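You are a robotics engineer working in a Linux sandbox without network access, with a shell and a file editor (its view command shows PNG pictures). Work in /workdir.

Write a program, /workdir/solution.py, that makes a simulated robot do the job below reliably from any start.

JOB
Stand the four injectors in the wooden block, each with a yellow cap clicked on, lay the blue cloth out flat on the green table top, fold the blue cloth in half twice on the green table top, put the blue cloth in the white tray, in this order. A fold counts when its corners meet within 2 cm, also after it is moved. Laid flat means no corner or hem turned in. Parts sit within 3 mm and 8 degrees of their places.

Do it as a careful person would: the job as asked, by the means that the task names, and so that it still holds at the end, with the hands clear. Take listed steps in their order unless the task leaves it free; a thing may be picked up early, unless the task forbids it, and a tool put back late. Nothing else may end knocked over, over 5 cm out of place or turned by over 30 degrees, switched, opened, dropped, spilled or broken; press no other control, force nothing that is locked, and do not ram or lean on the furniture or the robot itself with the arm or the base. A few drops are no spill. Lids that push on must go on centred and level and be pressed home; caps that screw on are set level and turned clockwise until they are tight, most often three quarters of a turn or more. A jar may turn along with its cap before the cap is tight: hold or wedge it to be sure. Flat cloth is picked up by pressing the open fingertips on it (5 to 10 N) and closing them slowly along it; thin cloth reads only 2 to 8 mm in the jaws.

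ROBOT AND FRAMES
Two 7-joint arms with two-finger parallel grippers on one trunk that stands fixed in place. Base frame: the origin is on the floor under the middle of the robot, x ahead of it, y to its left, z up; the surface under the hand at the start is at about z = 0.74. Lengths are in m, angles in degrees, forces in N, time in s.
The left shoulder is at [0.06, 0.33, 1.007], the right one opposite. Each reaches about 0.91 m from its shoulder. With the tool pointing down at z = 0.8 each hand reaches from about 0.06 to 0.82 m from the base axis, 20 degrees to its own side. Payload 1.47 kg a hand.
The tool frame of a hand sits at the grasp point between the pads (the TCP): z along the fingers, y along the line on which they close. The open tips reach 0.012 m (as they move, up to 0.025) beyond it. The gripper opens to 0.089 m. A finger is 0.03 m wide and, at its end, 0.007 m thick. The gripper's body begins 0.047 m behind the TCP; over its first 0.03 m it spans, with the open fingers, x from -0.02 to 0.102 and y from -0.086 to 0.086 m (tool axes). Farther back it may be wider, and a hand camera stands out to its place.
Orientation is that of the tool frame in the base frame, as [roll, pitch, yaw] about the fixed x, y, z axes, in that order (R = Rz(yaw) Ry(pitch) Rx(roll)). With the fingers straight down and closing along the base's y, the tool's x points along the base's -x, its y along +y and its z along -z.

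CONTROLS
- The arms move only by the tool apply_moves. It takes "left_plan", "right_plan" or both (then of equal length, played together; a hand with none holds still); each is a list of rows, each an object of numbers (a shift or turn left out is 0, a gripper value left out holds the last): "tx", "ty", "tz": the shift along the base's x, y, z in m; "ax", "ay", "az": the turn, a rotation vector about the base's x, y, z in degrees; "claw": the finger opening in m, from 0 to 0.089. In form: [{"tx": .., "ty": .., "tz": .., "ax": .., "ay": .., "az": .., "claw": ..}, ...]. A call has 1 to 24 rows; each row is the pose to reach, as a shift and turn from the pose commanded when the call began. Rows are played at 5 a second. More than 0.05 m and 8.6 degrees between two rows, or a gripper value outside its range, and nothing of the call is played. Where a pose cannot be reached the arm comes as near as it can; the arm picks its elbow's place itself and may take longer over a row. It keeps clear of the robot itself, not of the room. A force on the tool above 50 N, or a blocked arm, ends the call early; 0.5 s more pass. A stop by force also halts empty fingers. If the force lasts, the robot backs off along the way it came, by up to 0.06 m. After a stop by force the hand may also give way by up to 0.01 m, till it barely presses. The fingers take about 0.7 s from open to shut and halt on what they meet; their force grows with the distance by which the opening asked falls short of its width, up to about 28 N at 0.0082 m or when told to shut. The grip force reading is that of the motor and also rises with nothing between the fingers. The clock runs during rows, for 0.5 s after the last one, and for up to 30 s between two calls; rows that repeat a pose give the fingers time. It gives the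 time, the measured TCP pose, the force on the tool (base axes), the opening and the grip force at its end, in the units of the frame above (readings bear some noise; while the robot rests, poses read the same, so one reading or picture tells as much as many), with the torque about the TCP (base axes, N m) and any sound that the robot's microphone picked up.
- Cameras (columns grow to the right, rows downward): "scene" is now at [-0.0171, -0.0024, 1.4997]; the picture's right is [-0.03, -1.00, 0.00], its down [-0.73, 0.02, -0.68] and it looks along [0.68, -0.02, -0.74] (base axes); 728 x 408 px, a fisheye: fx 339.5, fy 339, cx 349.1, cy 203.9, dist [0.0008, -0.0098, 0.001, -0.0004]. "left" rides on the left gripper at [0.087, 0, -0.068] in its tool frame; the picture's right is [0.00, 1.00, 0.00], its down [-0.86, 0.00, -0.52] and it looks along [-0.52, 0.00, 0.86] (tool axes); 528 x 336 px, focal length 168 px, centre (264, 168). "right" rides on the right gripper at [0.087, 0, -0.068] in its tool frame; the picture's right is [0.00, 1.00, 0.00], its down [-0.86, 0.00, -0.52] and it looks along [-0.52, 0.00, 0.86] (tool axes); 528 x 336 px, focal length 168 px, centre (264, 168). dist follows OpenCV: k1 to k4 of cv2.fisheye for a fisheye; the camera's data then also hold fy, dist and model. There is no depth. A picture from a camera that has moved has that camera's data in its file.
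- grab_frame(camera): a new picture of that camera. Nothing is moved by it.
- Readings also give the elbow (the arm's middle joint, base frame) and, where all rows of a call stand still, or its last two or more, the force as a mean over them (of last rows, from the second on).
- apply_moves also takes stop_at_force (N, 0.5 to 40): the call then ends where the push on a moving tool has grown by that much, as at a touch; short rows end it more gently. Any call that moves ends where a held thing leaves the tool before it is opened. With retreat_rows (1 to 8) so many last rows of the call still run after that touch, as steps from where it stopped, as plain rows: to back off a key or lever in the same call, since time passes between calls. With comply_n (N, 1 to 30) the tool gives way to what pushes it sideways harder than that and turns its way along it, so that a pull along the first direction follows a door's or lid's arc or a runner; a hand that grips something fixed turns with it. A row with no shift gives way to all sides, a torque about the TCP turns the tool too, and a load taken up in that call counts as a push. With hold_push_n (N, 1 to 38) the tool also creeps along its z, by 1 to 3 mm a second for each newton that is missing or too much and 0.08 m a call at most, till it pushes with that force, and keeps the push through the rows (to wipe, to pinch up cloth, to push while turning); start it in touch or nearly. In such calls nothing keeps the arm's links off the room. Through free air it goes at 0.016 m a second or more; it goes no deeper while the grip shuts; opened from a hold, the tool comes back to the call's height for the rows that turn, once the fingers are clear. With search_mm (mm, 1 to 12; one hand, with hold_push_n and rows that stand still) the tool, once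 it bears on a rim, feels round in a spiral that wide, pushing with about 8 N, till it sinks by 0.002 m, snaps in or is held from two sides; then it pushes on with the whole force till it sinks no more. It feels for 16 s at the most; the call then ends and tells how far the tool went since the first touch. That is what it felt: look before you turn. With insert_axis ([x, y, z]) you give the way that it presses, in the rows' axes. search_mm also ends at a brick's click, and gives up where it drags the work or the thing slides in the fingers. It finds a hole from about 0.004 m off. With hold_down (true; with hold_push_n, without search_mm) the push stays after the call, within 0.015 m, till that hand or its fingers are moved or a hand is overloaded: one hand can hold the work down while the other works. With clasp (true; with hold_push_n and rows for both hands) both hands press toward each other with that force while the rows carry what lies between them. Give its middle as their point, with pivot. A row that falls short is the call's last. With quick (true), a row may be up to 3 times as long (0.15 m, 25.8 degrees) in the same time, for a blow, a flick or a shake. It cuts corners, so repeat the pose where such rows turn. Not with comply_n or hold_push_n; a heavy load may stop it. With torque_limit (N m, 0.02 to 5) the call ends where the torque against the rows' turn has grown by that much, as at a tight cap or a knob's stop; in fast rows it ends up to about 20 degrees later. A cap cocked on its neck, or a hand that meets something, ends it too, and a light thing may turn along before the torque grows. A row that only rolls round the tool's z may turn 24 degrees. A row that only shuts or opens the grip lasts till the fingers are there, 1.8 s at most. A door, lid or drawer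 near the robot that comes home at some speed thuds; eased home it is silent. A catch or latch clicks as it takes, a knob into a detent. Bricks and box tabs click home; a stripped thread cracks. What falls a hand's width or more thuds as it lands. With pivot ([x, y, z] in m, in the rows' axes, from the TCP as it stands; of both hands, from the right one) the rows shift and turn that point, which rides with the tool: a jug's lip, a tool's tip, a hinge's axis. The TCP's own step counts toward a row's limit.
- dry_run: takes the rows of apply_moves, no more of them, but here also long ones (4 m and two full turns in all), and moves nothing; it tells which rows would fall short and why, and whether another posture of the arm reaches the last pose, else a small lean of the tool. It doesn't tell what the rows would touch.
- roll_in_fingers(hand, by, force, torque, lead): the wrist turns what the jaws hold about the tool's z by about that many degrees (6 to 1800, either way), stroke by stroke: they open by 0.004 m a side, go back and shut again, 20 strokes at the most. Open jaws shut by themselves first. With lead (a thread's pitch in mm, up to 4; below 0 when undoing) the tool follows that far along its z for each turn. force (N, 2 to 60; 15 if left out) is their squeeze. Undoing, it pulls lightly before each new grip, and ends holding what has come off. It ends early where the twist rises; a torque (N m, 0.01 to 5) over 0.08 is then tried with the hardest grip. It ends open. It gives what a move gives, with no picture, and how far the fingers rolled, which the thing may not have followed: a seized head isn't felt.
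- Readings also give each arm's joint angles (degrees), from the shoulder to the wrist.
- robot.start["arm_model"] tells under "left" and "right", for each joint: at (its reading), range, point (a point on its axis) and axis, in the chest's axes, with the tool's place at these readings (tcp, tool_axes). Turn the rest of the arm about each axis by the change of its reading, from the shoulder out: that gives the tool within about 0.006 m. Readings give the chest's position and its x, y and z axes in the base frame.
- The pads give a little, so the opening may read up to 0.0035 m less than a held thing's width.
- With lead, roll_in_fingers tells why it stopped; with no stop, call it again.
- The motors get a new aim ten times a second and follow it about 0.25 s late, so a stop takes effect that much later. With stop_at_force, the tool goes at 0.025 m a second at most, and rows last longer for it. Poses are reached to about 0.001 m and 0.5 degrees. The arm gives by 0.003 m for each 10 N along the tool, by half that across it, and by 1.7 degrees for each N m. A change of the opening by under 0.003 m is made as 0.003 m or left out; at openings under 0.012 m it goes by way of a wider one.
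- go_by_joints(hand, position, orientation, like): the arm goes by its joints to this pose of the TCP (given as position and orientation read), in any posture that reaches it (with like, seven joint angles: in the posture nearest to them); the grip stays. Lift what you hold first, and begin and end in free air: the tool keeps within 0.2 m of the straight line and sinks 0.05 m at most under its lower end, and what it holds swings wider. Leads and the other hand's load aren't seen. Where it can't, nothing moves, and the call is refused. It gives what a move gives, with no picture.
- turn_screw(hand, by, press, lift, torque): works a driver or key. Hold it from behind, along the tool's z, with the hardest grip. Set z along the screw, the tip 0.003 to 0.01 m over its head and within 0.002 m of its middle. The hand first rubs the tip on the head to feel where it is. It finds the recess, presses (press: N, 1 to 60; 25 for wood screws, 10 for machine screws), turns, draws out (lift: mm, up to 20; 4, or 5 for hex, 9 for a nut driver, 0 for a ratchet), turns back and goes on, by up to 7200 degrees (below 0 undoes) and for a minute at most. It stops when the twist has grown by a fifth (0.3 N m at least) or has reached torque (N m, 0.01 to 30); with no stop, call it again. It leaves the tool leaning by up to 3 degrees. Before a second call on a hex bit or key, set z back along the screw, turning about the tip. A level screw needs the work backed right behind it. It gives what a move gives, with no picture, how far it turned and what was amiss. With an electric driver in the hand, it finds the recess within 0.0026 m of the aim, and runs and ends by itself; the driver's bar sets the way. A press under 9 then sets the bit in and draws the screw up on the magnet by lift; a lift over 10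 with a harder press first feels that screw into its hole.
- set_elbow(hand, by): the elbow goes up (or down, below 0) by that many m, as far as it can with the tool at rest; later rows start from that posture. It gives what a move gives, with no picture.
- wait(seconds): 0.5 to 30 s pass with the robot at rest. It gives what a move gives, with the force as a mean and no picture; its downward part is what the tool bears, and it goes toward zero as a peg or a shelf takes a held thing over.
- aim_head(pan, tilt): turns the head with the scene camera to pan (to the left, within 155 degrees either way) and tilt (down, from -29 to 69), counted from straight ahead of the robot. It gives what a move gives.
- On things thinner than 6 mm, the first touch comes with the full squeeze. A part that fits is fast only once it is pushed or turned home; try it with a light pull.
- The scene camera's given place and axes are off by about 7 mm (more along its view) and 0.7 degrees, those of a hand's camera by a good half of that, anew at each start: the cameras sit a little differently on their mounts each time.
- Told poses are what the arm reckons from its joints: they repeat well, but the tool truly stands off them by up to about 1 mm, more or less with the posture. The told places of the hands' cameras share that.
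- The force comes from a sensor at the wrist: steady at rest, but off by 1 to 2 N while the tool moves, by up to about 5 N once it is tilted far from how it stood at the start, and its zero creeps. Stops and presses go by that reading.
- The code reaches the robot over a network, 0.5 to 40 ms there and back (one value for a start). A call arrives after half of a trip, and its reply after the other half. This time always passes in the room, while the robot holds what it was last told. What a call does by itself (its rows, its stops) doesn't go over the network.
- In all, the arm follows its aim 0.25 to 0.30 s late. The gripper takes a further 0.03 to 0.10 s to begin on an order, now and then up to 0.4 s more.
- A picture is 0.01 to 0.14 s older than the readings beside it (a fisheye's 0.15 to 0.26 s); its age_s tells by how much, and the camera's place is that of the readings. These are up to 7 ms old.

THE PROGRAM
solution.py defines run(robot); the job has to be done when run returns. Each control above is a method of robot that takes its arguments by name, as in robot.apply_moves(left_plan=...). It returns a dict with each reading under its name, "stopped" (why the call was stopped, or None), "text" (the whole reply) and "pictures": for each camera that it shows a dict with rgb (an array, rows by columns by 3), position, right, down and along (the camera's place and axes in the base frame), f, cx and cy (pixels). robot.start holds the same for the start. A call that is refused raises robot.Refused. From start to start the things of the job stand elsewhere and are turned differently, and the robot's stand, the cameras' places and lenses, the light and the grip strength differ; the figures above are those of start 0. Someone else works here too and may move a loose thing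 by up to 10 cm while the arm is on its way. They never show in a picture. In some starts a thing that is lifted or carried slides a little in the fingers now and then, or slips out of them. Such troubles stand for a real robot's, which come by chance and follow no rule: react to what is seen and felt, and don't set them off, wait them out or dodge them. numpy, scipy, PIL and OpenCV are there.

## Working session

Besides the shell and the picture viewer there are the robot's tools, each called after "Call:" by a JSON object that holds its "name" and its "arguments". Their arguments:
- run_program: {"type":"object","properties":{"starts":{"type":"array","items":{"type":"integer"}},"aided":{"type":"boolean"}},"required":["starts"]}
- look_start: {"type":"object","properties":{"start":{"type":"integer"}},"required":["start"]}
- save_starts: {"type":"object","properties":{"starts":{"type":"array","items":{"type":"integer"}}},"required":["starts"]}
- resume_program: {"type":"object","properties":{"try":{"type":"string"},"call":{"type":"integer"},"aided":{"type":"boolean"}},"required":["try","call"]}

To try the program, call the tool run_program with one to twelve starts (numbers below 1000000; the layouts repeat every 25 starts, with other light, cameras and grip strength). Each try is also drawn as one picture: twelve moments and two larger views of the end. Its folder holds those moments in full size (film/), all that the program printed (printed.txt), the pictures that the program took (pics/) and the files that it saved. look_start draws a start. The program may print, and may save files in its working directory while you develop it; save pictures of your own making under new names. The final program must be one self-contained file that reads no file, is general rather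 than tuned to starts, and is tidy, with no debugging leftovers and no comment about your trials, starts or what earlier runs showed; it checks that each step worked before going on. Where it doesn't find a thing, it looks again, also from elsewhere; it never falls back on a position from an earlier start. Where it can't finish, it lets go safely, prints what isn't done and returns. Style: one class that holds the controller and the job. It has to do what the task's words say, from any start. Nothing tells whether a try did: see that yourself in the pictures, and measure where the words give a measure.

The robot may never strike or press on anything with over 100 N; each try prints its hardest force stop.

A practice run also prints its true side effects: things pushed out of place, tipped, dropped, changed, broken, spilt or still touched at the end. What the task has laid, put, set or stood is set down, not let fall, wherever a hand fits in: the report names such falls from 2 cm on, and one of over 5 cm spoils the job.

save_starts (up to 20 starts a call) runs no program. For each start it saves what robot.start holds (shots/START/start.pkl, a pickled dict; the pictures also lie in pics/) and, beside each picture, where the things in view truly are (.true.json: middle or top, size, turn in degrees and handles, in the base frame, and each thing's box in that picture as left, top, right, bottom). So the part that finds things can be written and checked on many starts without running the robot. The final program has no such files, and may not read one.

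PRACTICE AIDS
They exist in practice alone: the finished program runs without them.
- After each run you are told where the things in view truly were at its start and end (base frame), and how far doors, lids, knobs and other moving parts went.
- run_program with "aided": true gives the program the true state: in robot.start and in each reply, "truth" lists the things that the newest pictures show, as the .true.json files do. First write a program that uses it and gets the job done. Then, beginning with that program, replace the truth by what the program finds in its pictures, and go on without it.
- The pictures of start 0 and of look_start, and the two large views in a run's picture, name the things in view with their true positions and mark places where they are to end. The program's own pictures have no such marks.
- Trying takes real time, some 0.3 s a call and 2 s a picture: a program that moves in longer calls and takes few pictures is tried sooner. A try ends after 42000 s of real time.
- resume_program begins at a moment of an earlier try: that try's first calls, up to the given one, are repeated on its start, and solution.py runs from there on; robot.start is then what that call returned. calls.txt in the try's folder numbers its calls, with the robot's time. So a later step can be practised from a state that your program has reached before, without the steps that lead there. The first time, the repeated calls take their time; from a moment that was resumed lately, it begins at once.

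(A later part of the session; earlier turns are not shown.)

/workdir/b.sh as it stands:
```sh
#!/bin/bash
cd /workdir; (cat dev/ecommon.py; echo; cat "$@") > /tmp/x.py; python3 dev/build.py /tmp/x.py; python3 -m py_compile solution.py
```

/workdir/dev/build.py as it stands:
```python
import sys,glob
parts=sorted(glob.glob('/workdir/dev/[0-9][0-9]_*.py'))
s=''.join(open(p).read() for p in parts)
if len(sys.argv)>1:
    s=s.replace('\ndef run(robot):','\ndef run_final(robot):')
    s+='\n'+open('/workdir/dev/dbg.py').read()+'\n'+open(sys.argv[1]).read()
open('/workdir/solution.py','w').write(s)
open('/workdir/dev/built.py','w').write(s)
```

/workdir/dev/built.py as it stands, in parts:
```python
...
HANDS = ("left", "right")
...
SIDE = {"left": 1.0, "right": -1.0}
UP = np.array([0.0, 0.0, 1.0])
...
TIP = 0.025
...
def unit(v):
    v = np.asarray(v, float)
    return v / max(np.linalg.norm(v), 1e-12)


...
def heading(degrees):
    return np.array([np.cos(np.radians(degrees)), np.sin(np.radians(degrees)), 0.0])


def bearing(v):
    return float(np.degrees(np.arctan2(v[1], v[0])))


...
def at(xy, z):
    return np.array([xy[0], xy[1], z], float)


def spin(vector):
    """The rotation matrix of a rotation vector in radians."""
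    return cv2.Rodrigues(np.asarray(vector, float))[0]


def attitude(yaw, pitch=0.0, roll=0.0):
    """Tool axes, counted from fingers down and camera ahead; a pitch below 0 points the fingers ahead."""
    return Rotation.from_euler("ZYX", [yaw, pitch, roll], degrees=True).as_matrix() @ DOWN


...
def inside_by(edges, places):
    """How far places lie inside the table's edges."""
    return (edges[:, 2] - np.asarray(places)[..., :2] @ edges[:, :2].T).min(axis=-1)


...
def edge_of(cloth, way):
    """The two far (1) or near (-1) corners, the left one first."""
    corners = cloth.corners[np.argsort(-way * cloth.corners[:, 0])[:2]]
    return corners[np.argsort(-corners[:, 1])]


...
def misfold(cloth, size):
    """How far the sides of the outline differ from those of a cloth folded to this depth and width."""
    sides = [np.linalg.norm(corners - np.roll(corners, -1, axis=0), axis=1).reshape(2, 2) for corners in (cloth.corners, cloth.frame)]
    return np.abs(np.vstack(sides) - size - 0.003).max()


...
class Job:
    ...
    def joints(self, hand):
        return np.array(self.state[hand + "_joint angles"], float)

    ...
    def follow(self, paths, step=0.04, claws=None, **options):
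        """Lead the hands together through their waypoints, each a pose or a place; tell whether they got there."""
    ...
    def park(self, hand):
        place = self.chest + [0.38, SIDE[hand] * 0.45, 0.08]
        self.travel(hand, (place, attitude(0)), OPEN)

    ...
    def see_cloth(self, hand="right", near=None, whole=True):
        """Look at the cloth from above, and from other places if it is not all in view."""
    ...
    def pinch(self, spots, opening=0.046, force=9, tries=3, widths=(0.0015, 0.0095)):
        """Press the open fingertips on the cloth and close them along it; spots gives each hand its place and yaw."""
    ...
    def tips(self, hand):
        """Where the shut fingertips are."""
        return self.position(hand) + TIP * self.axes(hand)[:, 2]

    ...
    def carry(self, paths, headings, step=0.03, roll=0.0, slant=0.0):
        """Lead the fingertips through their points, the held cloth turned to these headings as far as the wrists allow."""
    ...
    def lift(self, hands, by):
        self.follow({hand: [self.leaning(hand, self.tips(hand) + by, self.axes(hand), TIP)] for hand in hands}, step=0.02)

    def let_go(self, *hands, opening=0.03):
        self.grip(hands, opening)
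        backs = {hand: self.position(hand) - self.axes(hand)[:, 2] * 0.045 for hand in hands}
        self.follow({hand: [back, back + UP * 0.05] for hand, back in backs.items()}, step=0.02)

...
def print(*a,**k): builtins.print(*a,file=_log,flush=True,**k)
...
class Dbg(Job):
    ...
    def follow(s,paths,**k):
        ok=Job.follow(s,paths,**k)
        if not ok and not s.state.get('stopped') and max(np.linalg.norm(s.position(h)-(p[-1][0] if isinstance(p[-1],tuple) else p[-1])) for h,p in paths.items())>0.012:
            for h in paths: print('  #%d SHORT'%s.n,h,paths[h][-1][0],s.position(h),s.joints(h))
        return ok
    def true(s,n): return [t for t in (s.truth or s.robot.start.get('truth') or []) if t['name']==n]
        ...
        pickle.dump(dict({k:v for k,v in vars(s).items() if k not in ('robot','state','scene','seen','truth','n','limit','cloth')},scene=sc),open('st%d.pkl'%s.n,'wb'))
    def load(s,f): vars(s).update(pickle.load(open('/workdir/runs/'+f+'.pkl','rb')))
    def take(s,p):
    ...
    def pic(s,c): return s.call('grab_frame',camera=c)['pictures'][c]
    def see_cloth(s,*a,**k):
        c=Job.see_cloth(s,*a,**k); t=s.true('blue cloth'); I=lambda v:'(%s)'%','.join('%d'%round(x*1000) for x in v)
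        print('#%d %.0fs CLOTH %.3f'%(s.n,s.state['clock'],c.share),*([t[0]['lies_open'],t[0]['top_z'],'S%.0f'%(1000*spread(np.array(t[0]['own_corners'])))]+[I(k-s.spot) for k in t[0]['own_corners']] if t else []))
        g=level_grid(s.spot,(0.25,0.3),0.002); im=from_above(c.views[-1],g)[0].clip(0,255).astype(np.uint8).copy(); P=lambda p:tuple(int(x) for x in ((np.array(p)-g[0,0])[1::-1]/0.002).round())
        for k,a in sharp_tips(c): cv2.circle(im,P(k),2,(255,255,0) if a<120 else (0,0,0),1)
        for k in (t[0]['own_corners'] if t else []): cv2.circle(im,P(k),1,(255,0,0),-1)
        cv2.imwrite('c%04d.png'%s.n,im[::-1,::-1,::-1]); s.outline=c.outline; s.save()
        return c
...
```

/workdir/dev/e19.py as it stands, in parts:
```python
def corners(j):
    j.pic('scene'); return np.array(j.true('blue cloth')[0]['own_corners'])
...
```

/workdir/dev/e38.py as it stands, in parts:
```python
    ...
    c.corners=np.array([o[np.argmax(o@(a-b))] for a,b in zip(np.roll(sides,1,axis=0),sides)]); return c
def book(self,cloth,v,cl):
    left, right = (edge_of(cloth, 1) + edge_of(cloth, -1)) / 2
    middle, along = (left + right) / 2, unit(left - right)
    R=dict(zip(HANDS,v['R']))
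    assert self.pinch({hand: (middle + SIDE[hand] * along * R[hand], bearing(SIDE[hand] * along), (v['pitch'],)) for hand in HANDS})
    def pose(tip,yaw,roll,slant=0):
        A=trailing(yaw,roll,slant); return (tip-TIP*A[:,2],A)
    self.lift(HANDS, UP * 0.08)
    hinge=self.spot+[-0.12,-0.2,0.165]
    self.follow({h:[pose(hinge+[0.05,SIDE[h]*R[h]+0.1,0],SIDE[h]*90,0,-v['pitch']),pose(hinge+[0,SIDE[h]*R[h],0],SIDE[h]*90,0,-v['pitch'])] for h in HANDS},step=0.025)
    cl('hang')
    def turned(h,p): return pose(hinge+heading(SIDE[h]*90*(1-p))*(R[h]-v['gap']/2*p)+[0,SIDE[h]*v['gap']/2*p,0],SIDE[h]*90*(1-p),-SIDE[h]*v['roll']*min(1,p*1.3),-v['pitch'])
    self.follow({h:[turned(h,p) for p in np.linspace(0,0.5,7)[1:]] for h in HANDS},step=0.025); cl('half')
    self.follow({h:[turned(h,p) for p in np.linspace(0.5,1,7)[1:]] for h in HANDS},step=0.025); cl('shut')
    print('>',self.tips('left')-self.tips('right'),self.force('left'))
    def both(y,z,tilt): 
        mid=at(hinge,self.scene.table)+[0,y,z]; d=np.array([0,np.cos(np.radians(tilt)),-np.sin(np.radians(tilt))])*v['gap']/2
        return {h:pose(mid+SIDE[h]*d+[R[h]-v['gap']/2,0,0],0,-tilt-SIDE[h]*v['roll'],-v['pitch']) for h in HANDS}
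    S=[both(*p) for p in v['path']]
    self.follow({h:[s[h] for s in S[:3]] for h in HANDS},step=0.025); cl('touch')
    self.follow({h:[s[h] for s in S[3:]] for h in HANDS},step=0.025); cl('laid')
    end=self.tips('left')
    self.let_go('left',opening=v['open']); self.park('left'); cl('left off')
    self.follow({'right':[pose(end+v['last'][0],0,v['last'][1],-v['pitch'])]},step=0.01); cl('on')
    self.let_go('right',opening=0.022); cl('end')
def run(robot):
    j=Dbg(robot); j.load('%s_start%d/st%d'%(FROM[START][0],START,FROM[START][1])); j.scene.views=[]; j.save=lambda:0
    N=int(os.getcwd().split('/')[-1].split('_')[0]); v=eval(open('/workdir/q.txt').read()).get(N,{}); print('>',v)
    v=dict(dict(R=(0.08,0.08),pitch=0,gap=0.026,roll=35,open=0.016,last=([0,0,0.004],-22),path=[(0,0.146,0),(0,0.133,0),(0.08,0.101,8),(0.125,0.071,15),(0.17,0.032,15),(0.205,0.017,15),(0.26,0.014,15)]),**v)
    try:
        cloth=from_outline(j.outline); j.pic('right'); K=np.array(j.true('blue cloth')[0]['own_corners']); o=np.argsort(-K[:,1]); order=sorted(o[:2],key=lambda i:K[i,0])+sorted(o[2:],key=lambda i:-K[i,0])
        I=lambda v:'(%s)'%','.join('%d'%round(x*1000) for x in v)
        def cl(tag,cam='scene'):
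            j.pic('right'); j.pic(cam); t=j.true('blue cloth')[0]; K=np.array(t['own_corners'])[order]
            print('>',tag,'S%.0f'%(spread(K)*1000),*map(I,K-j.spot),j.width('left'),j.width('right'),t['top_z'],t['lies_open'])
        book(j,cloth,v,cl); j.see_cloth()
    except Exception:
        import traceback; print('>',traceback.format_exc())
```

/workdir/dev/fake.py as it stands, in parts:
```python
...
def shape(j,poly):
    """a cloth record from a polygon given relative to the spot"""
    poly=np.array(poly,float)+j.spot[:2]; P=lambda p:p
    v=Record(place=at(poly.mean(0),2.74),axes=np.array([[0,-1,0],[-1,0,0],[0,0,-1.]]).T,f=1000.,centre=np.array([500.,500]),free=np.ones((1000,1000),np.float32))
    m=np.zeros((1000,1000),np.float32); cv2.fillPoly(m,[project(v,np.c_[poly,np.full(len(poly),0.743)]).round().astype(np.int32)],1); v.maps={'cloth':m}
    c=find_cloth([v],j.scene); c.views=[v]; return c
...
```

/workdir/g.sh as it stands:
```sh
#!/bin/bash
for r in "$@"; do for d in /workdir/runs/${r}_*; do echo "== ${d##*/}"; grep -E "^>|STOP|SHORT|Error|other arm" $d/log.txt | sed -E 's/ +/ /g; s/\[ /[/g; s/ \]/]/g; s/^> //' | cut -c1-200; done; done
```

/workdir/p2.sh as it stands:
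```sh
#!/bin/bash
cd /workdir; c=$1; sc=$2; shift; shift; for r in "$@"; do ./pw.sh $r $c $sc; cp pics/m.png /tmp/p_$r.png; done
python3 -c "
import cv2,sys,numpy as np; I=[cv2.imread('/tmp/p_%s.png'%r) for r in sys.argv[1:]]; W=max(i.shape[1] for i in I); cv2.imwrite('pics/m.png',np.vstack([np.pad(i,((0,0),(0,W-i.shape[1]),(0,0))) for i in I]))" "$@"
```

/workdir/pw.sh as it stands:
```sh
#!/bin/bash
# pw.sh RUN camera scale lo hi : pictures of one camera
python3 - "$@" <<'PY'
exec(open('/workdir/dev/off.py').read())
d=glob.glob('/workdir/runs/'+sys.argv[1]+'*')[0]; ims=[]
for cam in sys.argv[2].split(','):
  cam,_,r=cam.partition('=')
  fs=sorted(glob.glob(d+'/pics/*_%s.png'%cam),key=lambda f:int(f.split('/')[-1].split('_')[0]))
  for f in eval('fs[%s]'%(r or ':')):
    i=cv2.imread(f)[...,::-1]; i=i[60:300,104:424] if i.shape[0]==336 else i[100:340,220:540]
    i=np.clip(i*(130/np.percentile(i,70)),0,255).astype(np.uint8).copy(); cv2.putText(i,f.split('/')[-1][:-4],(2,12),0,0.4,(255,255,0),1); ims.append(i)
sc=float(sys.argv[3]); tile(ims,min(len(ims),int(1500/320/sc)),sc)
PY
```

View /workdir/pics/m.png

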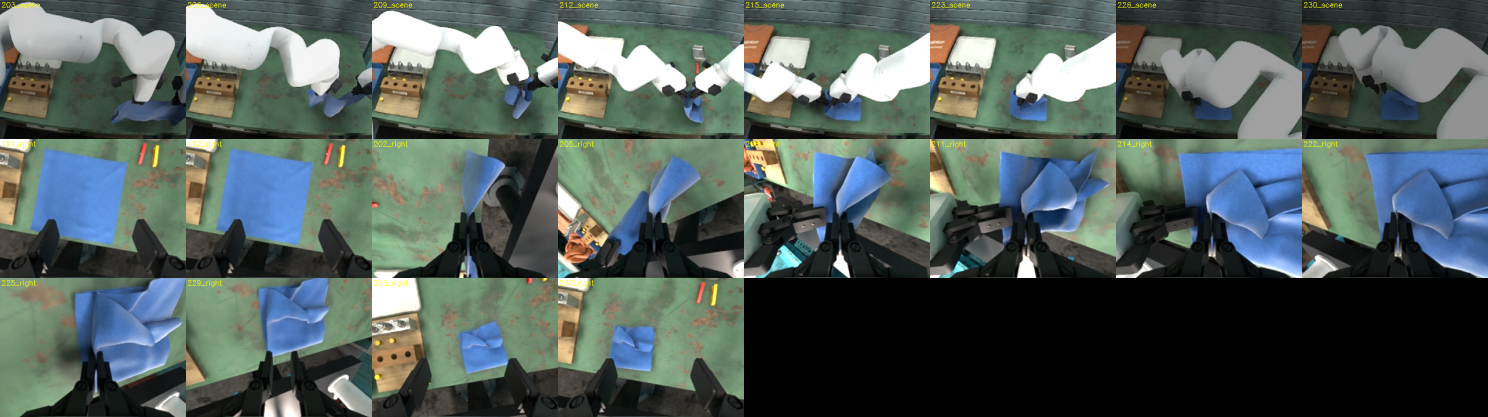

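```bash
cd /workdir && echo '{74:dict(R=(0.112,0.112)),75:dict(R=(0.135,0.135))}' > q.txt
```

```text
(no output)
```

Call:
{"name": "resume_program", "arguments": {"try": "041_start126", "call": 158, "aided": true}}

```text
start 126: the program ran to its end; ended at 393 s after 44 calls; force stops 0; side effects: none; picture: runs/074_start126/film.png
truly, at the start (base frame, m): tested injector middle [0.57, 0.344, 0.802], turned -90.0 degrees; tested injector middle [0.57, 0.298, 0.802], turned -90.0 degrees; tested injector middle [0.57, 0.252, 0.802], turned -90.0 degrees; tested injector middle [0.57, 0.206, 0.802], turned -90.0 degrees; yellow dust cap middle [0.528, 0.278, 0.759], turned -95.0 degrees; yellow dust cap middle [0.524, 0.373, 0.759], turned 161.0 degrees; yellow dust cap middle [0.529, 0.33, 0.759], turned 143.0 degrees; yellow dust cap middle [0.407, 0.355, 0.759], turned 63.0 degrees; blue cloth middle [0.413, -0.366, 0.757], its own corners [[0.519, -0.292, 0.741], [0.479, -0.402, 0.741], [0.343, -0.378, 0.741], [0.331, -0.284, 0.741]], 29% lying open; green table top top [0.67, 0.09, 0.74], turned -90.0 degrees; cloth tray top [0.74, 0.275, 0.744], turned -90.0 degrees; carrying block middle [0.472, 0.275, 0.777], turned -90.0 degrees; injector board middle [0.48, 0.275, 0.77], turned -90.0 degrees; red peg middle [0.685, -0.255, 0.746], turned -4.0 degrees; yellow peg middle [0.685, -0.305, 0.746], turned 5.0 degrees
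truly, at the end (base frame, m): tested injector middle [0.57, 0.344, 0.802], turned -90.0 degrees; tested injector middle [0.57, 0.298, 0.802], turned -90.0 degrees; tested injector middle [0.57, 0.252, 0.802], turned -90.0 degrees; tested injector middle [0.57, 0.206, 0.802], turned -90.0 degrees; yellow dust cap middle [0.528, 0.278, 0.759], turned -95.0 degrees; yellow dust cap middle [0.524, 0.373, 0.759], turned 161.0 degrees; yellow dust cap middle [0.529, 0.33, 0.759], turned 143.0 degrees; yellow dust cap middle [0.407, 0.355, 0.759], turned 63.0 degrees; blue cloth middle [0.447, -0.045, 0.746], its own corners [[0.535, -0.106, 0.741], [0.519, -0.115, 0.75], [0.523, -0.113, 0.741], [0.518, -0.117, 0.741]], 26% lying open; green table top top [0.67, 0.09, 0.74], turned -90.0 degrees; cloth tray top [0.74, 0.275, 0.744], turned -90.0 degrees; orange t-shirt middle [0.463, 0.555, 0.783], its own corners (two of the hem, then the upper outer ends) [[0.344, 0.555, 0.749], [0.502, 0.571, 0.745], [0.364, 0.44, 0.756], [0.385, 0.636, 0.749]], the middle of its top edge [0.591, 0.484, 0.746], 14% lying open; laundry tray middle [0.47, 0.547, 0.762], turned -90.0 degrees; carrying block middle [0.472, 0.275, 0.777], turned -90.0 degrees; red peg middle [0.685, -0.255, 0.746], turned -4.0 degrees; injector board middle [0.48, 0.275, 0.77], turned -90.0 degrees
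```

Call:
{"name": "resume_program", "arguments": {"try": "041_start126", "call": 158, "aided": true}}

```text
start 126: the program ran to its end; ended at 326 s after 1 calls; force stops 0; side effects: none; picture: runs/075_start126/film.png
truly, at the start (base frame, m): tested injector middle [0.57, 0.344, 0.802], turned -90.0 degrees; tested injector middle [0.57, 0.298, 0.802], turned -90.0 degrees; tested injector middle [0.57, 0.252, 0.802], turned -90.0 degrees; tested injector middle [0.57, 0.206, 0.802], turned -90.0 degrees; yellow dust cap middle [0.528, 0.278, 0.759], turned -95.0 degrees; yellow dust cap middle [0.524, 0.373, 0.759], turned 161.0 degrees; yellow dust cap middle [0.529, 0.33, 0.759], turned 143.0 degrees; yellow dust cap middle [0.407, 0.355, 0.759], turned 63.0 degrees; blue cloth middle [0.413, -0.366, 0.757], its own corners [[0.519, -0.292, 0.741], [0.479, -0.402, 0.741], [0.343, -0.378, 0.741], [0.331, -0.284, 0.741]], 29% lying open; green table top top [0.67, 0.09, 0.74], turned -90.0 degrees; cloth tray top [0.74, 0.275, 0.744], turned -90.0 degrees; carrying block middle [0.472, 0.275, 0.777], turned -90.0 degrees; injector board middle [0.48, 0.275, 0.77], turned -90.0 degrees; red peg middle [0.685, -0.255, 0.746], turned -4.0 degrees; yellow peg middle [0.685, -0.305, 0.746], turned 5.0 degrees
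truly, at the end (base frame, m): tested injector middle [0.57, 0.344, 0.802], turned -90.0 degrees; tested injector middle [0.57, 0.298, 0.802], turned -90.0 degrees; tested injector middle [0.57, 0.252, 0.802], turned -90.0 degrees; tested injector middle [0.57, 0.206, 0.802], turned -90.0 degrees; yellow dust cap middle [0.528, 0.278, 0.759], turned -95.0 degrees; yellow dust cap middle [0.524, 0.373, 0.759], turned 161.0 degrees; yellow dust cap middle [0.529, 0.33, 0.759], turned 143.0 degrees; yellow dust cap middle [0.407, 0.355, 0.759], turned 63.0 degrees; blue cloth middle [0.491, -0.05, 0.741], its own corners [[0.649, -0.209, 0.746], [0.333, -0.204, 0.742], [0.34, 0.109, 0.751], [0.652, 0.106, 0.741]], 99% lying open; green table top top [0.67, 0.09, 0.74], turned -90.0 degrees; cloth tray top [0.74, 0.275, 0.744], turned -90.0 degrees; orange t-shirt middle [0.463, 0.555, 0.783], its own corners (two of the hem, then the upper outer ends) [[0.344, 0.555, 0.749], [0.502, 0.571, 0.745], [0.364, 0.44, 0.756], [0.385, 0.636, 0.749]], the middle of its top edge [0.591, 0.484, 0.746], 14% lying open; laundry tray middle [0.47, 0.547, 0.762], turned -90.0 degrees; carrying block middle [0.472, 0.275, 0.777], turned -90.0 degrees; red peg middle [0.685, -0.255, 0.746], turned -4.0 degrees; injector board middle [0.48, 0.275, 0.77], turned -90.0 degrees
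```

```bash
cd /workdir; ./g.sh 074 075; ./p2.sh right=2:11 0.52 074 075
```

```text
== 074_start126
{'R': (0.112, 0.112)}
hang S315 (-126,-44,24) (-122,-44,21) (-107,-358,23) (-127,-353,22) 0.0024 0.0024 0.92 0.07
half S237 (-36,-72,23) (-12,-82,27) (24,-291,34) (-7,-307,25) 0.0024 0.0024 0.919 0.12
shut S42 (16,-159,23) (17,-164,31) (35,-168,36) (25,-200,25) 0.0024 0.0024 0.918 0.09
[0. 0.0261 -0.] [2.6 1.7 1.3]
touch S50 (23,-171,1) (17,-180,1) (40,-196,1) (20,-221,1) 0.0024 0.0024 0.857 0.19
laid S30 (29,-65,1) (25,-69,1) (41,-65,2) (18,-84,6) 0.0024 0.0024 0.772 0.27
left off S30 (29,-65,1) (25,-69,1) (41,-65,2) (18,-84,6) 0.0888 0.0024 0.772 0.27
on S21 (32,-63,1) (27,-67,1) (44,-56,1) (28,-65,11) 0.0888 0.0024 0.769 0.26
end S20 (32,-63,1) (27,-67,1) (44,-56,1) (28,-65,10) 0.0888 0.0225 0.766 0.26
== 075_start126
{'R': (0.135, 0.135)}
Traceback (most recent call last):
AssertionErrorTraceback (most recent call last):
  File "<stdin>", line 9, in <module>
  File "<string>", line 24, in tile
ValueError: max() iterable argument is empty
```

View /workdir/pics/m.png

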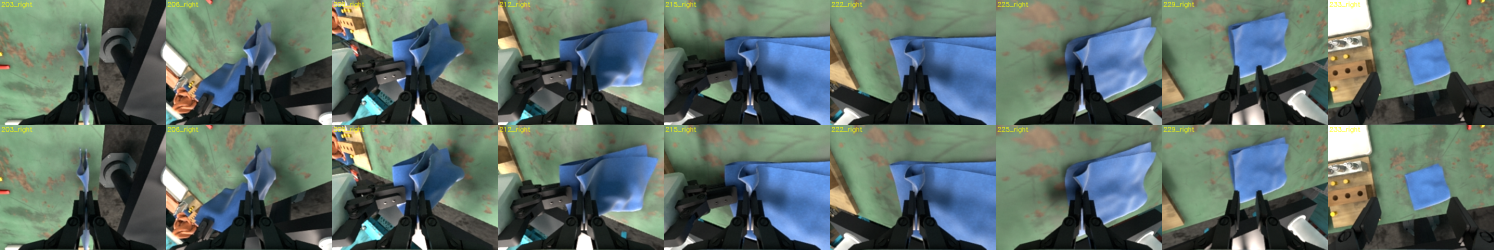

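```bash
cd /workdir && cat > z.sh <<'E'
#!/bin/bash
# z.sh RUN size name... : crops round the blue cloth
python3 - "$@" <<'PY'
import sys,glob,cv2,numpy as np
ims=[]; size=int(sys.argv[2])
for run in sys.argv[1].split(','):
  d=glob.glob('/workdir/runs/'+run+'*')[0]
  for a in sys.argv[3:]:
    cam,_,r=a.partition('=')
    fs=sorted(glob.glob(d+'/pics/*_%s.png'%cam),key=lambda f:int(f.split('/')[-1].split('_')[0]))
    for f in (eval('fs[%s]'%r) if ':' in r else [fs[int(k)] for k in r.split(',')]):
        i=cv2.imread(f); g=i.astype(float); m=((g[...,0]>1.3*g[...,1])&(g[...,0]>1.7*g[...,2])&(g[...,0]>50)).astype(np.uint8)
        n,l,s,c=cv2.connectedComponentsWithStats(cv2.dilate(m,np.ones((9,9)))); x,y,w,h=s[1+np.argmax(s[1:,4]),:4]; r_=int(max(w,h)*0.55)
        i=cv2.resize(cv2.getRectSubPix(i,(2*r_,2*r_),(x+w/2,y+h/2)),(size,size),interpolation=cv2.INTER_CUBIC)
        i=np.clip(i*(190/np.percentile(g[...,0][m>0],70)),0,255).astype(np.uint8); cv2.putText(i,run+' '+f.split('/')[-1][:-4],(2,12),0,0.4,(0,255,255),1); ims.append(i)
cols=min(len(ims),1500//size)
while len(ims)%cols: ims.append(ims[0]*0)
cv2.imwrite('/workdir/pics/m.png',np.vstack([np.hstack(ims[k:k+cols]) for k in range(0,len(ims),cols)]))
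PY
E
chmod +x z.sh; ./z.sh 074 300 scene=2,3,4 right=-3,-1
```

```text
(no output)
```

View /workdir/pics/m.png

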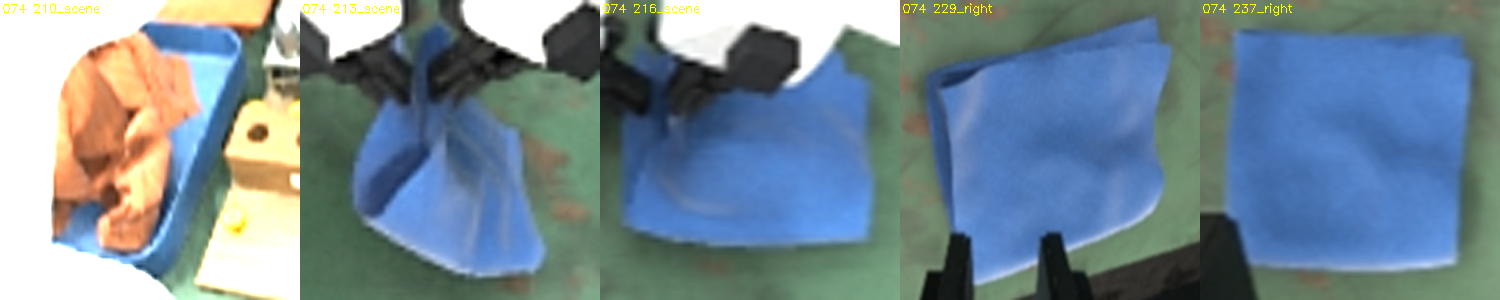

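```bash
cd /workdir && python3 -c "
import cv2,glob,numpy as np
I=[]
for r in ('043_start126','070_start181'):
    i=cv2.imread('runs/%s/film.png'%r); print(i.shape); h=i.shape[0]; I.append(cv2.resize(i[int(h*0.55):],None,fx=0.55,fy=0.55,interpolation=cv2.INTER_AREA))
cv2.imwrite('pics/m.png',np.hstack(I))"; ls runs/043_start126/pics | grep png | tail -8 | tr '\n' ' '
```

```text
(1000, 1280, 3)
(1000, 1280, 3)
254_left.png 256_scene.png 257_left.png 259_scene.png 260_left.png 262_left.png 265_left.png 268_left.png 
```

View /workdir/pics/m.png

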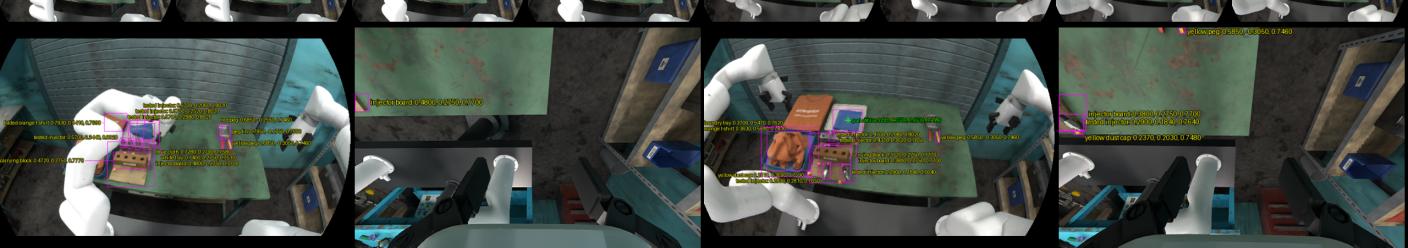

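```bash
cd /workdir && ./p2.sh left=-7:,scene=-3: 0.46 043; cp pics/m.png /tmp/a.png; python3 - <<'E'
import cv2,glob,numpy as np
I=[]
for s in (177,178,181,182,186,187,189):
    fs=sorted(glob.glob('runs/070_start%d/pics/*_left.png'%s),key=lambda f:int(f.split('/')[-1].split('_')[0]))
    i=cv2.imread(fs[-4])[70:250,164:364]; I.append(np.clip(i*(150/np.percentile(i,70)),0,255).astype(np.uint8))
b=np.hstack(I); a=cv2.imread('/tmp/a.png'); W=max(a.shape[1],b.shape[1])
cv2.imwrite('pics/m.png',np.vstack([np.pad(i,((0,0),(0,W-i.shape[1]),(0,0))) for i in (a,b)]))
E
```

```text
(no output)
```

View /workdir/pics/m.png

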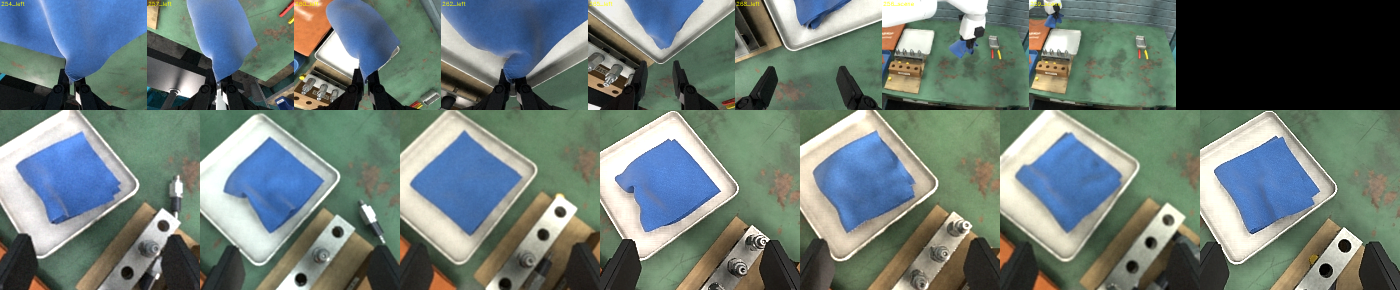

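```bash
cd /workdir && python3 - <<'E'
import glob,re,numpy as np
for d in sorted(glob.glob('runs/051_*')):
    L=open(d+'/log.txt').read().split('\n'); out=[]
    for l in L:
        if 'CLOTH' in l:
            K=np.array([[int(x) for x in m.split(',')] for m in re.findall(r'\(([-\d,]+)\)',l)])
            if len(K)==4: out.append('S%d'%max(np.linalg.norm(a-b) for a in K for b in K))
        elif 'retake' in l or 'LOST' in l or 'left the tool' in l: out.append(re.sub(' +',' ',l)[:44])
    print(d[-3:],*out[-5:])
E
./g.sh 060 061 062 063 064 065 066 | grep -E "^==|^\{|retake|^end|^fold" | cut -c1-110 | tr '\n' ' ' | sed 's/== /\n/g'; grep -A22 "def retake\|def take_crease" dev/old15d.txt | cut -c1-190 | head -30
```

```text
150 S341 S357 S368 S343 S336
151 S446 S320 S26  retake 0 0 0 0.7 0.0032 [ 0.6 -0.3 -0.2] S19
152 S445 S318 S37  retake 12 0 0 0.82 0.0032 [ 0.5 0. -0.1] S27
153 S445 S317 S17  retake 0 0 0 0.7 0.0 [ 0.1 0.8 -0.6] S17
154 S445 S317 S20  retake 24 6 0 1.04 0.002 [ 0.5 -0.4 0. ] S30
156 S310 S312 S34  retake 0 0 0 0.7 0.002 [0.2 0.9 0.8] S33
157 S449 S319 S27  retake 20 0 0 0.9333002686677465 0.0024 [0. S21
158 S441 S316 S17  retake 24 0 0 0.9776622994468585 0.002 [-0. S47
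159 S451 S324 S45  retake 16 0 0 0.86 0.0029 [-0.2 0.5 -0.3] S42
161 S445 S318 S14  retake 20 20 0 1.2333333333333332 0.0024 [- S33
163 S433 S317 S38  retake 36 0 0 1.4354818655842085 0.0033 [-2 S37
164 S446 S317 S15  retake 16 0 0 0.86 0.0032 [-1.8 -1.4 -0.3] S11

060_start126 {} fold S12 (-7,6,1) (2,-2,2) (0,-1,2) (0,0,7) (-74,-104,7) 0.0888 0.77 0.25 end S28 (-11,-22,5) (-6,-27,8) (-2,-2,10) (0,0,14) (174,264,14) 0.0888 0.761 0.28 
061_start126 {} fold S20 (-10,14,1) (0,-2,1) (1,-3,2) (0,0,8) (-85,-89,8) 0.0888 0.766 0.25 end S31 (-10,-20,5) (-3,-30,5) (0,-4,10) (0,0,14) (172,268,14) 0.0888 0.76 0.29 
062_start126 {'anti': 10, 'still': 0.5, 'under': 0.018} fold S9 (0,3,1) (3,-2,1) (0,-1,3) (0,0,9) (-91,-93,9) 0.0888 0.767 0.26 end S17 (-6,-10,5) (-5,-15,6) (-4,-14,7) (0,0,13) (150,285,13) 0.0888 0.771 0.25 
063_start126 {} fold S7 (0,4,1) (4,-2,1) (-1,-1,2) (0,0,7) (-85,-84,7) 0.0888 0.769 0.25 fold S8 (0,-1,1) (3,-5,2) (-1,-1,3) (0,0,8) (-39,-53,8) 0.0885 0.769 0.26 fold S35 (13,-29,1) (14,-31,4) (0,-1,4) (0,0,11) (-119,-37,11) 0.0888 0.766 0.27 
064_start126 {} fold S15 (-6,-9,1) (-3,-3,6) (0,0,9) (0,0,12) (-23,32,12) 0.0885 0.769 0.26 end S226 (68,-214,1) (38,3,5) (5,-5,20) (0,0,29) (172,416,29) 0.0888 0.793 0.26 
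065_start126 {} fold S9 (2,4,1) (4,-3,1) (0,-1,2) (0,0,8) (-81,-85,8) 0.0888 0.768 0.26 end S20 (8,16,1) (19,-1,1) (1,0,1) (0,0,6) (-79,-86,6) 0.0888 0.771 0.21 
066_start126 {'yaw': -90, 'dy': 0.02} fold S9 (0,5,1) (3,-1,1) (-1,0,2) (0,0,8) (-79,-85,8) 0.0888 0.768 0.25 end S66 (66,6,2) (21,10,1) (11,-7,1) (0,0,1) (-62,-76,1) 0.0888 0.774 0.2     def take_crease(self, cloth):
        """Pin all layers with one fingertip behind the crease, and sweep the crease up against it with the other."""
        yaw = wrap(bearing(cloth.frame[1] - cloth.frame[0]), 90)
        along, outward = heading(yaw), heading(yaw + 90)
        offsets = cloth.outline - cloth.middle
        reach = offsets[np.abs(offsets @ along) < 0.02] @ outward
        pin = at(cloth.middle + outward * (reach.min() + self.v["pin"]), self.scene.table + 0.016)
        opening = reach.max() - reach.min() - self.v["pin"] + 0.014

        def pose(width):
            axes = trailing(yaw, -np.degrees(self.v["drop"] / (width + 0.012)))
            return pin - axes @ [0, width / 2, tip_reach(width)], axes

        self.come_down({"left": pose(opening)}, opening)
        self.call("apply_moves", left_plan=[{}] * 3, hold_push_n=self.v["force"])
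        self.cl("pinned", "left")
        rows = []
        for width in [*np.arange(opening - 0.005, 0.0125, -0.005), 0, 0, 0, 0]:
            (place, axes), (start, turned) = pose(max(width, 0.009)), pose(opening)
            rows.append(dict(zip(("tx", "ty", "ax", "ay", "az", "claw"), map(float, np.r_[
                (place - start)[:2] * self.v["still"], Rotation.from_matrix(axes @ turned.T).as_rotvec(degrees=True), width]))))
        for part in (rows[:5], rows[5:]):
            self.call("apply_moves", left_plan=part, hold_push_n=self.v["force"])
```

```bash
cd /workdir && python3 - <<'E'
s=open('dev/e38.py').read()
s=s.replace("def run(robot):",'''def by_corners(self,cloth,way,middle,goal,v,cl,flip):
    i=np.argmax(cloth.corners@heading(way)); inward=unit(cloth.frame[i-2]-cloth.frame[i]); tip=cloth.frame[i]+inward*((cloth.corners[i]-cloth.frame[i])@inward)
    self.facing['left']=flip
    assert self.pinch({'left':(tip+inward*v['depth'],bearing(inward)+flip)},v['top'],widths=(0.0035,0.016)); cl('pinched')
    out=heading(goal); end=middle+out*(0.113-v['depth'])
    self.carry({'left':[self.tips('left')+inward*0.02+UP*0.08,self.tips('left')+inward*0.1+UP*0.22]},{'left':bearing(inward)})
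    P=[end-out*u+UP*z for u,z in v['lay']]
    self.carry({'left':[P[0]+UP*0.05]},{'left':goal+180},0.02); cl('hung')
    self.carry({'left':P},{'left':goal+180},0.02); cl('down')
    self.let_go('left',opening=0.026); cl('free')
def run(robot):''')
s=s.replace("book(j,cloth,v,cl); j.see_cloth()","""book(j,cloth,v,cl); c=j.see_cloth(); print('> mis',misfold(c,(.155,.155)))
        if v['carry']:
            j.park('right'); by_corners(j,c,-45,j.spot+[-0.03,0.05,0],-135,v,cl,180); c=j.see_cloth('left'); print('> mis',misfold(c,(.155,.155)))
            t=j.scene.boxes['tray']; by_corners(j,c,-135,at(t.top,.744)+heading(t.yaw-135)*0.015,t.yaw-135,v,cl,0); c=j.see_cloth('left',t.top,False); print('> mis',misfold(c,(.155,.155)))""")
s=s.replace("v=dict(dict(R=(0.08,0.08),","v=dict(dict(carry=1,depth=0.036,top=0.052,lay=[(0.19,0.19),(0.12,0.14),(0.055,0.085),(0.018,0.035),(0,0.012)],R=(0.112,0.112),")
s=s.replace("j.pic('right'); j.pic(cam)","j.pic('right' if tag in 'hang half shut touch laid left off on end' else 'left'); j.pic(cam)")
s=s.replace("; cl('half')","").replace("; cl('touch')","").replace("; cl('left off')","").replace("; cl('on')","")
s=s.replace("t=j.true('blue cloth')[0]; K=np.array(t['own_corners'])[order]\n","t=[x for x in j.seen.values() if x['name']=='blue cloth'][-1]; j.seen={}; K=np.array(t['own_corners'])[order]\n")
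open('dev/e38.py','w').write(s)
E
echo '{76:dict(R=(0.13,0.13),pitch=-12,last=([0,0,0.004],-35))}' > q.txt; ./b.sh dev/e38.py
```

```text
(no output)
```

Call:
{"name": "resume_program", "arguments": {"try": "041_start126", "call": 158, "aided": true}}

```text
start 126: the program ran to its end; ended at 431 s after 50 calls; force stops 0; side effects: none; picture: runs/076_start126/film.png
truly, at the start (base frame, m): tested injector middle [0.57, 0.344, 0.802], turned -90.0 degrees; tested injector middle [0.57, 0.298, 0.802], turned -90.0 degrees; tested injector middle [0.57, 0.252, 0.802], turned -90.0 degrees; tested injector middle [0.57, 0.206, 0.802], turned -90.0 degrees; yellow dust cap middle [0.528, 0.278, 0.759], turned -95.0 degrees; yellow dust cap middle [0.524, 0.373, 0.759], turned 161.0 degrees; yellow dust cap middle [0.529, 0.33, 0.759], turned 143.0 degrees; yellow dust cap middle [0.407, 0.355, 0.759], turned 63.0 degrees; blue cloth middle [0.413, -0.366, 0.757], its own corners [[0.519, -0.292, 0.741], [0.479, -0.402, 0.741], [0.343, -0.378, 0.741], [0.331, -0.284, 0.741]], 29% lying open; green table top top [0.67, 0.09, 0.74], turned -90.0 degrees; cloth tray top [0.74, 0.275, 0.744], turned -90.0 degrees; carrying block middle [0.472, 0.275, 0.777], turned -90.0 degrees; injector board middle [0.48, 0.275, 0.77], turned -90.0 degrees; red peg middle [0.685, -0.255, 0.746], turned -4.0 degrees; yellow peg middle [0.685, -0.305, 0.746], turned 5.0 degrees
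truly, at the end (base frame, m): tested injector middle [0.57, 0.344, 0.802], turned -90.0 degrees; tested injector middle [0.57, 0.298, 0.802], turned -90.0 degrees; tested injector middle [0.57, 0.252, 0.802], turned -90.0 degrees; tested injector middle [0.57, 0.206, 0.802], turned -90.0 degrees; yellow dust cap middle [0.528, 0.278, 0.759], turned -95.0 degrees; yellow dust cap middle [0.524, 0.373, 0.759], turned 161.0 degrees; yellow dust cap middle [0.529, 0.33, 0.759], turned 143.0 degrees; yellow dust cap middle [0.407, 0.355, 0.759], turned 63.0 degrees; blue cloth middle [0.454, -0.049, 0.745], its own corners [[0.554, -0.098, 0.744], [0.531, -0.103, 0.748], [0.536, -0.112, 0.741], [0.54, -0.11, 0.742]], 27% lying open; green table top top [0.67, 0.09, 0.74], turned -90.0 degrees; cloth tray top [0.74, 0.275, 0.744], turned -90.0 degrees; orange t-shirt middle [0.463, 0.555, 0.783], its own corners (two of the hem, then the upper outer ends) [[0.344, 0.555, 0.749], [0.502, 0.571, 0.745], [0.364, 0.44, 0.756], [0.385, 0.636, 0.749]], the middle of its top edge [0.591, 0.484, 0.746], 14% lying open; laundry tray middle [0.47, 0.547, 0.762], turned -90.0 degrees; carrying block middle [0.472, 0.275, 0.777], turned -90.0 degrees; injector board middle [0.48, 0.275, 0.77], turned -90.0 degrees
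```

```bash
cd /workdir; ./g.sh 076; ./p2.sh right=2:8,left=-16: 0.42 076
```

```text
== 076_start126
{'R': (0.13, 0.13), 'pitch': -12, 'last': ([0, 0, 0.004], -35)}
hang S324 (-132,-40,24) (-130,-48,21) (-91,-361,31) (-135,-352,25) 0.0024 0.0024 0.918 0.11
shut S57 (27,-171,25) (44,-185,33) (59,-181,43) (52,-220,39) 0.0024 0.0024 0.916 0.09
[-0.0008 0.0259 -0.0006] [2.4 2. 1.2]
laid S58 (43,-64,1) (46,-62,2) (62,-53,6) (18,-90,1) 0.0024 0.0024 0.768 0.28
end S24 (45,-62,1) (49,-60,2) (63,-48,4) (40,-53,8) 0.0888 0.0225 0.767 0.27
mis 0.017789814183343276
 #39 SHORT left [0.5197 -0.0851 0.8413] [0.4987 -0.0094 0.919] [47.8 68.3 -58. 29. -127.7 -94.7 176.4]
 #45 SHORT left [0.5197 -0.0851 0.8413] [0.4988 -0.0088 0.9181] [50.1 68.5 -64.3 32.9 -122.6 -94.9 173.9]
Traceback (most recent call last):
AssertionError
```

View /workdir/pics/m.png

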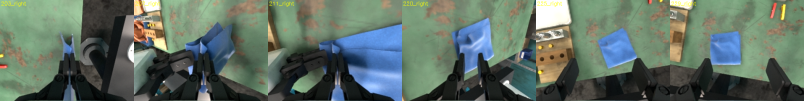

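```bash
cd /workdir && python3 - <<'E'
s=open('dev/e38.py').read()
a=s.index('def book('); b=s.index('def by_corners')
s=s[:a]+'''def book(self,cloth,v,cl):
    left, right = (edge_of(cloth, 1) + edge_of(cloth, -1)) / 2
    middle, along = (left + right) / 2, unit(left - right)
    R=dict(zip(HANDS,v['R'])); PI=dict(zip(HANDS,v['pitch']))
    assert self.pinch({hand: (middle + SIDE[hand] * along * R[hand], bearing(-along), (PI[hand],)) for hand in HANDS})
    def P(x,y,z,turn,roll):
        out={}
        for h in HANDS:
            t=turn*(h=='left'); A=spin([0,np.radians(roll),0])@attitude(t-90,PI[h])
            tip=self.spot+[x,y,z]+heading(90+t)*SIDE[h]*R[h]+np.array(v['gap'])*t/180
            out[h]=(tip-TIP*A[:,2],A)
        return out
    def go(*S): 
        ok=self.follow({h:[P(*s)[h] for s in S] for h in HANDS},step=0.025); print('  j',ok,self.joints('left').round(),self.joints('right').round())
    self.lift(HANDS, UP * 0.08)
    brink = -inside_by(self.scene.edges, self.spot)
    path = [(brink - 0.03, 0.19), (brink - 0.03, 0.1), (-0.085, 0.065), (-0.025, 0.025), (0.015, 0.013)]
    if v['first']: go(*[(x,0,z,0,22) for x,z in path]); cl('laid')
    go((-0.03,0,0.1,0,0),(-0.03,v['y'],0.19,0,0)); cl('hang')
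    go(*[(-0.03,v['y'],0.19+t/180*0.02,t,0) for t in range(15,181,15)]); cl('shut')
    go((brink-0.03,v['y'],0.21,180,22),*[(x,v['y'],z,180,22) for x,z in path[1:]]); cl('laid')
    self.let_go(*HANDS,opening=v['open']); self.park('left'); cl('end')
'''+s[b:]
s=s.replace("R=(0.112,0.112),pitch=0,gap=0.026,roll=35,open=0.016,","first=1,y=0.05,R=(0.102,0.139),pitch=(24,24),gap=(-0.004,0,0.002),open=0.022,")
s=s.replace("j.park('right'); by_corners(j,c,-45,j.spot+[-0.03,0.05,0],-135,v,cl,180); c=j.see_cloth('left'); print('> mis',misfold(c,(.155,.155)))","j.park('right')")
open('dev/e39.py','w').write(s)
E
echo '{}' > q.txt; ./b.sh dev/e39.py
```

```text
(no output)
```

Call:
{"name": "resume_program", "arguments": {"try": "041_start126", "call": 158, "aided": true}}

```text
start 126: the program ran to its end; ended at 448 s after 67 calls; force stops 0; side effects: none; picture: runs/077_start126/film.png
truly, at the start (base frame, m): tested injector middle [0.57, 0.344, 0.802], turned -90.0 degrees; tested injector middle [0.57, 0.298, 0.802], turned -90.0 degrees; tested injector middle [0.57, 0.252, 0.802], turned -90.0 degrees; tested injector middle [0.57, 0.206, 0.802], turned -90.0 degrees; yellow dust cap middle [0.528, 0.278, 0.759], turned -95.0 degrees; yellow dust cap middle [0.524, 0.373, 0.759], turned 161.0 degrees; yellow dust cap middle [0.529, 0.33, 0.759], turned 143.0 degrees; yellow dust cap middle [0.407, 0.355, 0.759], turned 63.0 degrees; blue cloth middle [0.413, -0.366, 0.757], its own corners [[0.519, -0.292, 0.741], [0.479, -0.402, 0.741], [0.343, -0.378, 0.741], [0.331, -0.284, 0.741]], 29% lying open; green table top top [0.67, 0.09, 0.74], turned -90.0 degrees; cloth tray top [0.74, 0.275, 0.744], turned -90.0 degrees; carrying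 block middle [0.472, 0.275, 0.777], turned -90.0 degrees; injector board middle [0.48, 0.275, 0.77], turned -90.0 degrees; red peg middle [0.685, -0.255, 0.746], turned -4.0 degrees; yellow peg middle [0.685, -0.305, 0.746], turned 5.0 degrees
truly, at the end (base frame, m): tested injector middle [0.57, 0.344, 0.802], turned -90.0 degrees; tested injector middle [0.57, 0.298, 0.802], turned -90.0 degrees; tested injector middle [0.57, 0.252, 0.802], turned -90.0 degrees; tested injector middle [0.57, 0.206, 0.802], turned -90.0 degrees; yellow dust cap middle [0.524, 0.373, 0.759], turned 161.0 degrees; yellow dust cap middle [0.407, 0.355, 0.759], turned 63.0 degrees; blue cloth middle [0.731, 0.249, 0.753], its own corners [[0.643, 0.174, 0.745], [0.647, 0.17, 0.76], [0.661, 0.22, 0.749], [0.658, 0.202, 0.753]], 24% lying open; green table top top [0.67, 0.09, 0.74], turned -90.0 degrees; cloth tray top [0.74, 0.275, 0.744], turned -90.0 degrees; white tray middle [0.74, 0.275, 0.751], turned -90.0 degrees; carrying block middle [0.472, 0.275, 0.777], turned -90.0 degrees; injector board middle [0.48, 0.275, 0.77], turned -90.0 degrees; folded orange t-shirt middle [0.793, 0.541, 0.769], turned -89.0 degrees
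```

```bash
cd /workdir; ./g.sh 077; grep '  j ' runs/077*/log.txt | tr -s ' '; ./p2.sh right=2:,scene=0:4 0.42 077
```

```text
== 077_start126
{}
laid S322 (-125,152,12) (-132,145,7) (-114,-170,1) (-125,-159,5) 0.0021 0.0024 0.763 0.49
hang S319 (-50,200,47) (-39,195,40) (-21,-118,54) (-46,-109,47) 0.0021 0.0024 0.942 0.09
shut S71 (-45,-91,66) (-61,-98,65) (-15,-150,78) (-59,-141,77) 0.0021 0.0024 0.961 0.09
laid S62 (-126,-98,4) (-125,-111,12) (-108,-157,1) (-108,-155,5) 0.0021 0.0024 0.776 0.25
end S62 (-127,-98,4) (-127,-112,11) (-109,-157,1) (-109,-154,6) 0.0888 0.0225 0.771 0.26
mis 0.021383749136495458
pinched S43 (-108,-121,6) (-106,-129,19) (-118,-160,22) (-106,-132,42) 0.0111 0.0888 0.782 0.22
hung S42 (309,389,228) (304,390,246) (281,368,245) (293,388,267) 0.0111 0.0888 1.007 0.12
down S43 (175,266,9) (173,255,25) (149,237,28) (171,253,48) 0.0111 0.0888 0.788 0.22
free S53 (170,270,9) (167,252,13) (152,224,5) (156,220,20) 0.0261 0.0888 0.772 0.24
mis 0.03087801134343437
 j True [ 28. 55. 12. 68. -16. 91. -52.] [ 3. 31. 2. 110. 28. 62. 81.]
 j True [ 28. 12. 12. 105. -21. 81. -43.] [ 6. -9. 8. 132. 30. 55. 87.]
 j True [ 37. 10. 5. 110. 23. 46. 118.] [ 6. -10. 7. 130. 30. 58. 87.]
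 j True [ 32. 46. 2. 86. 37. 58. 105.] [ 6. 32. 6. 109. 29. 60. 86.]
```

View /workdir/pics/m.png

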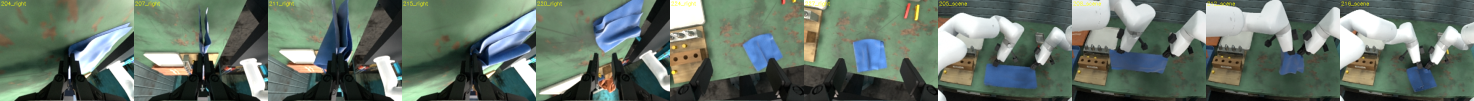

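```bash
cd /workdir && ./p2.sh right=4:9,scene=2:4 0.66 077
```

```text
(no output)
```

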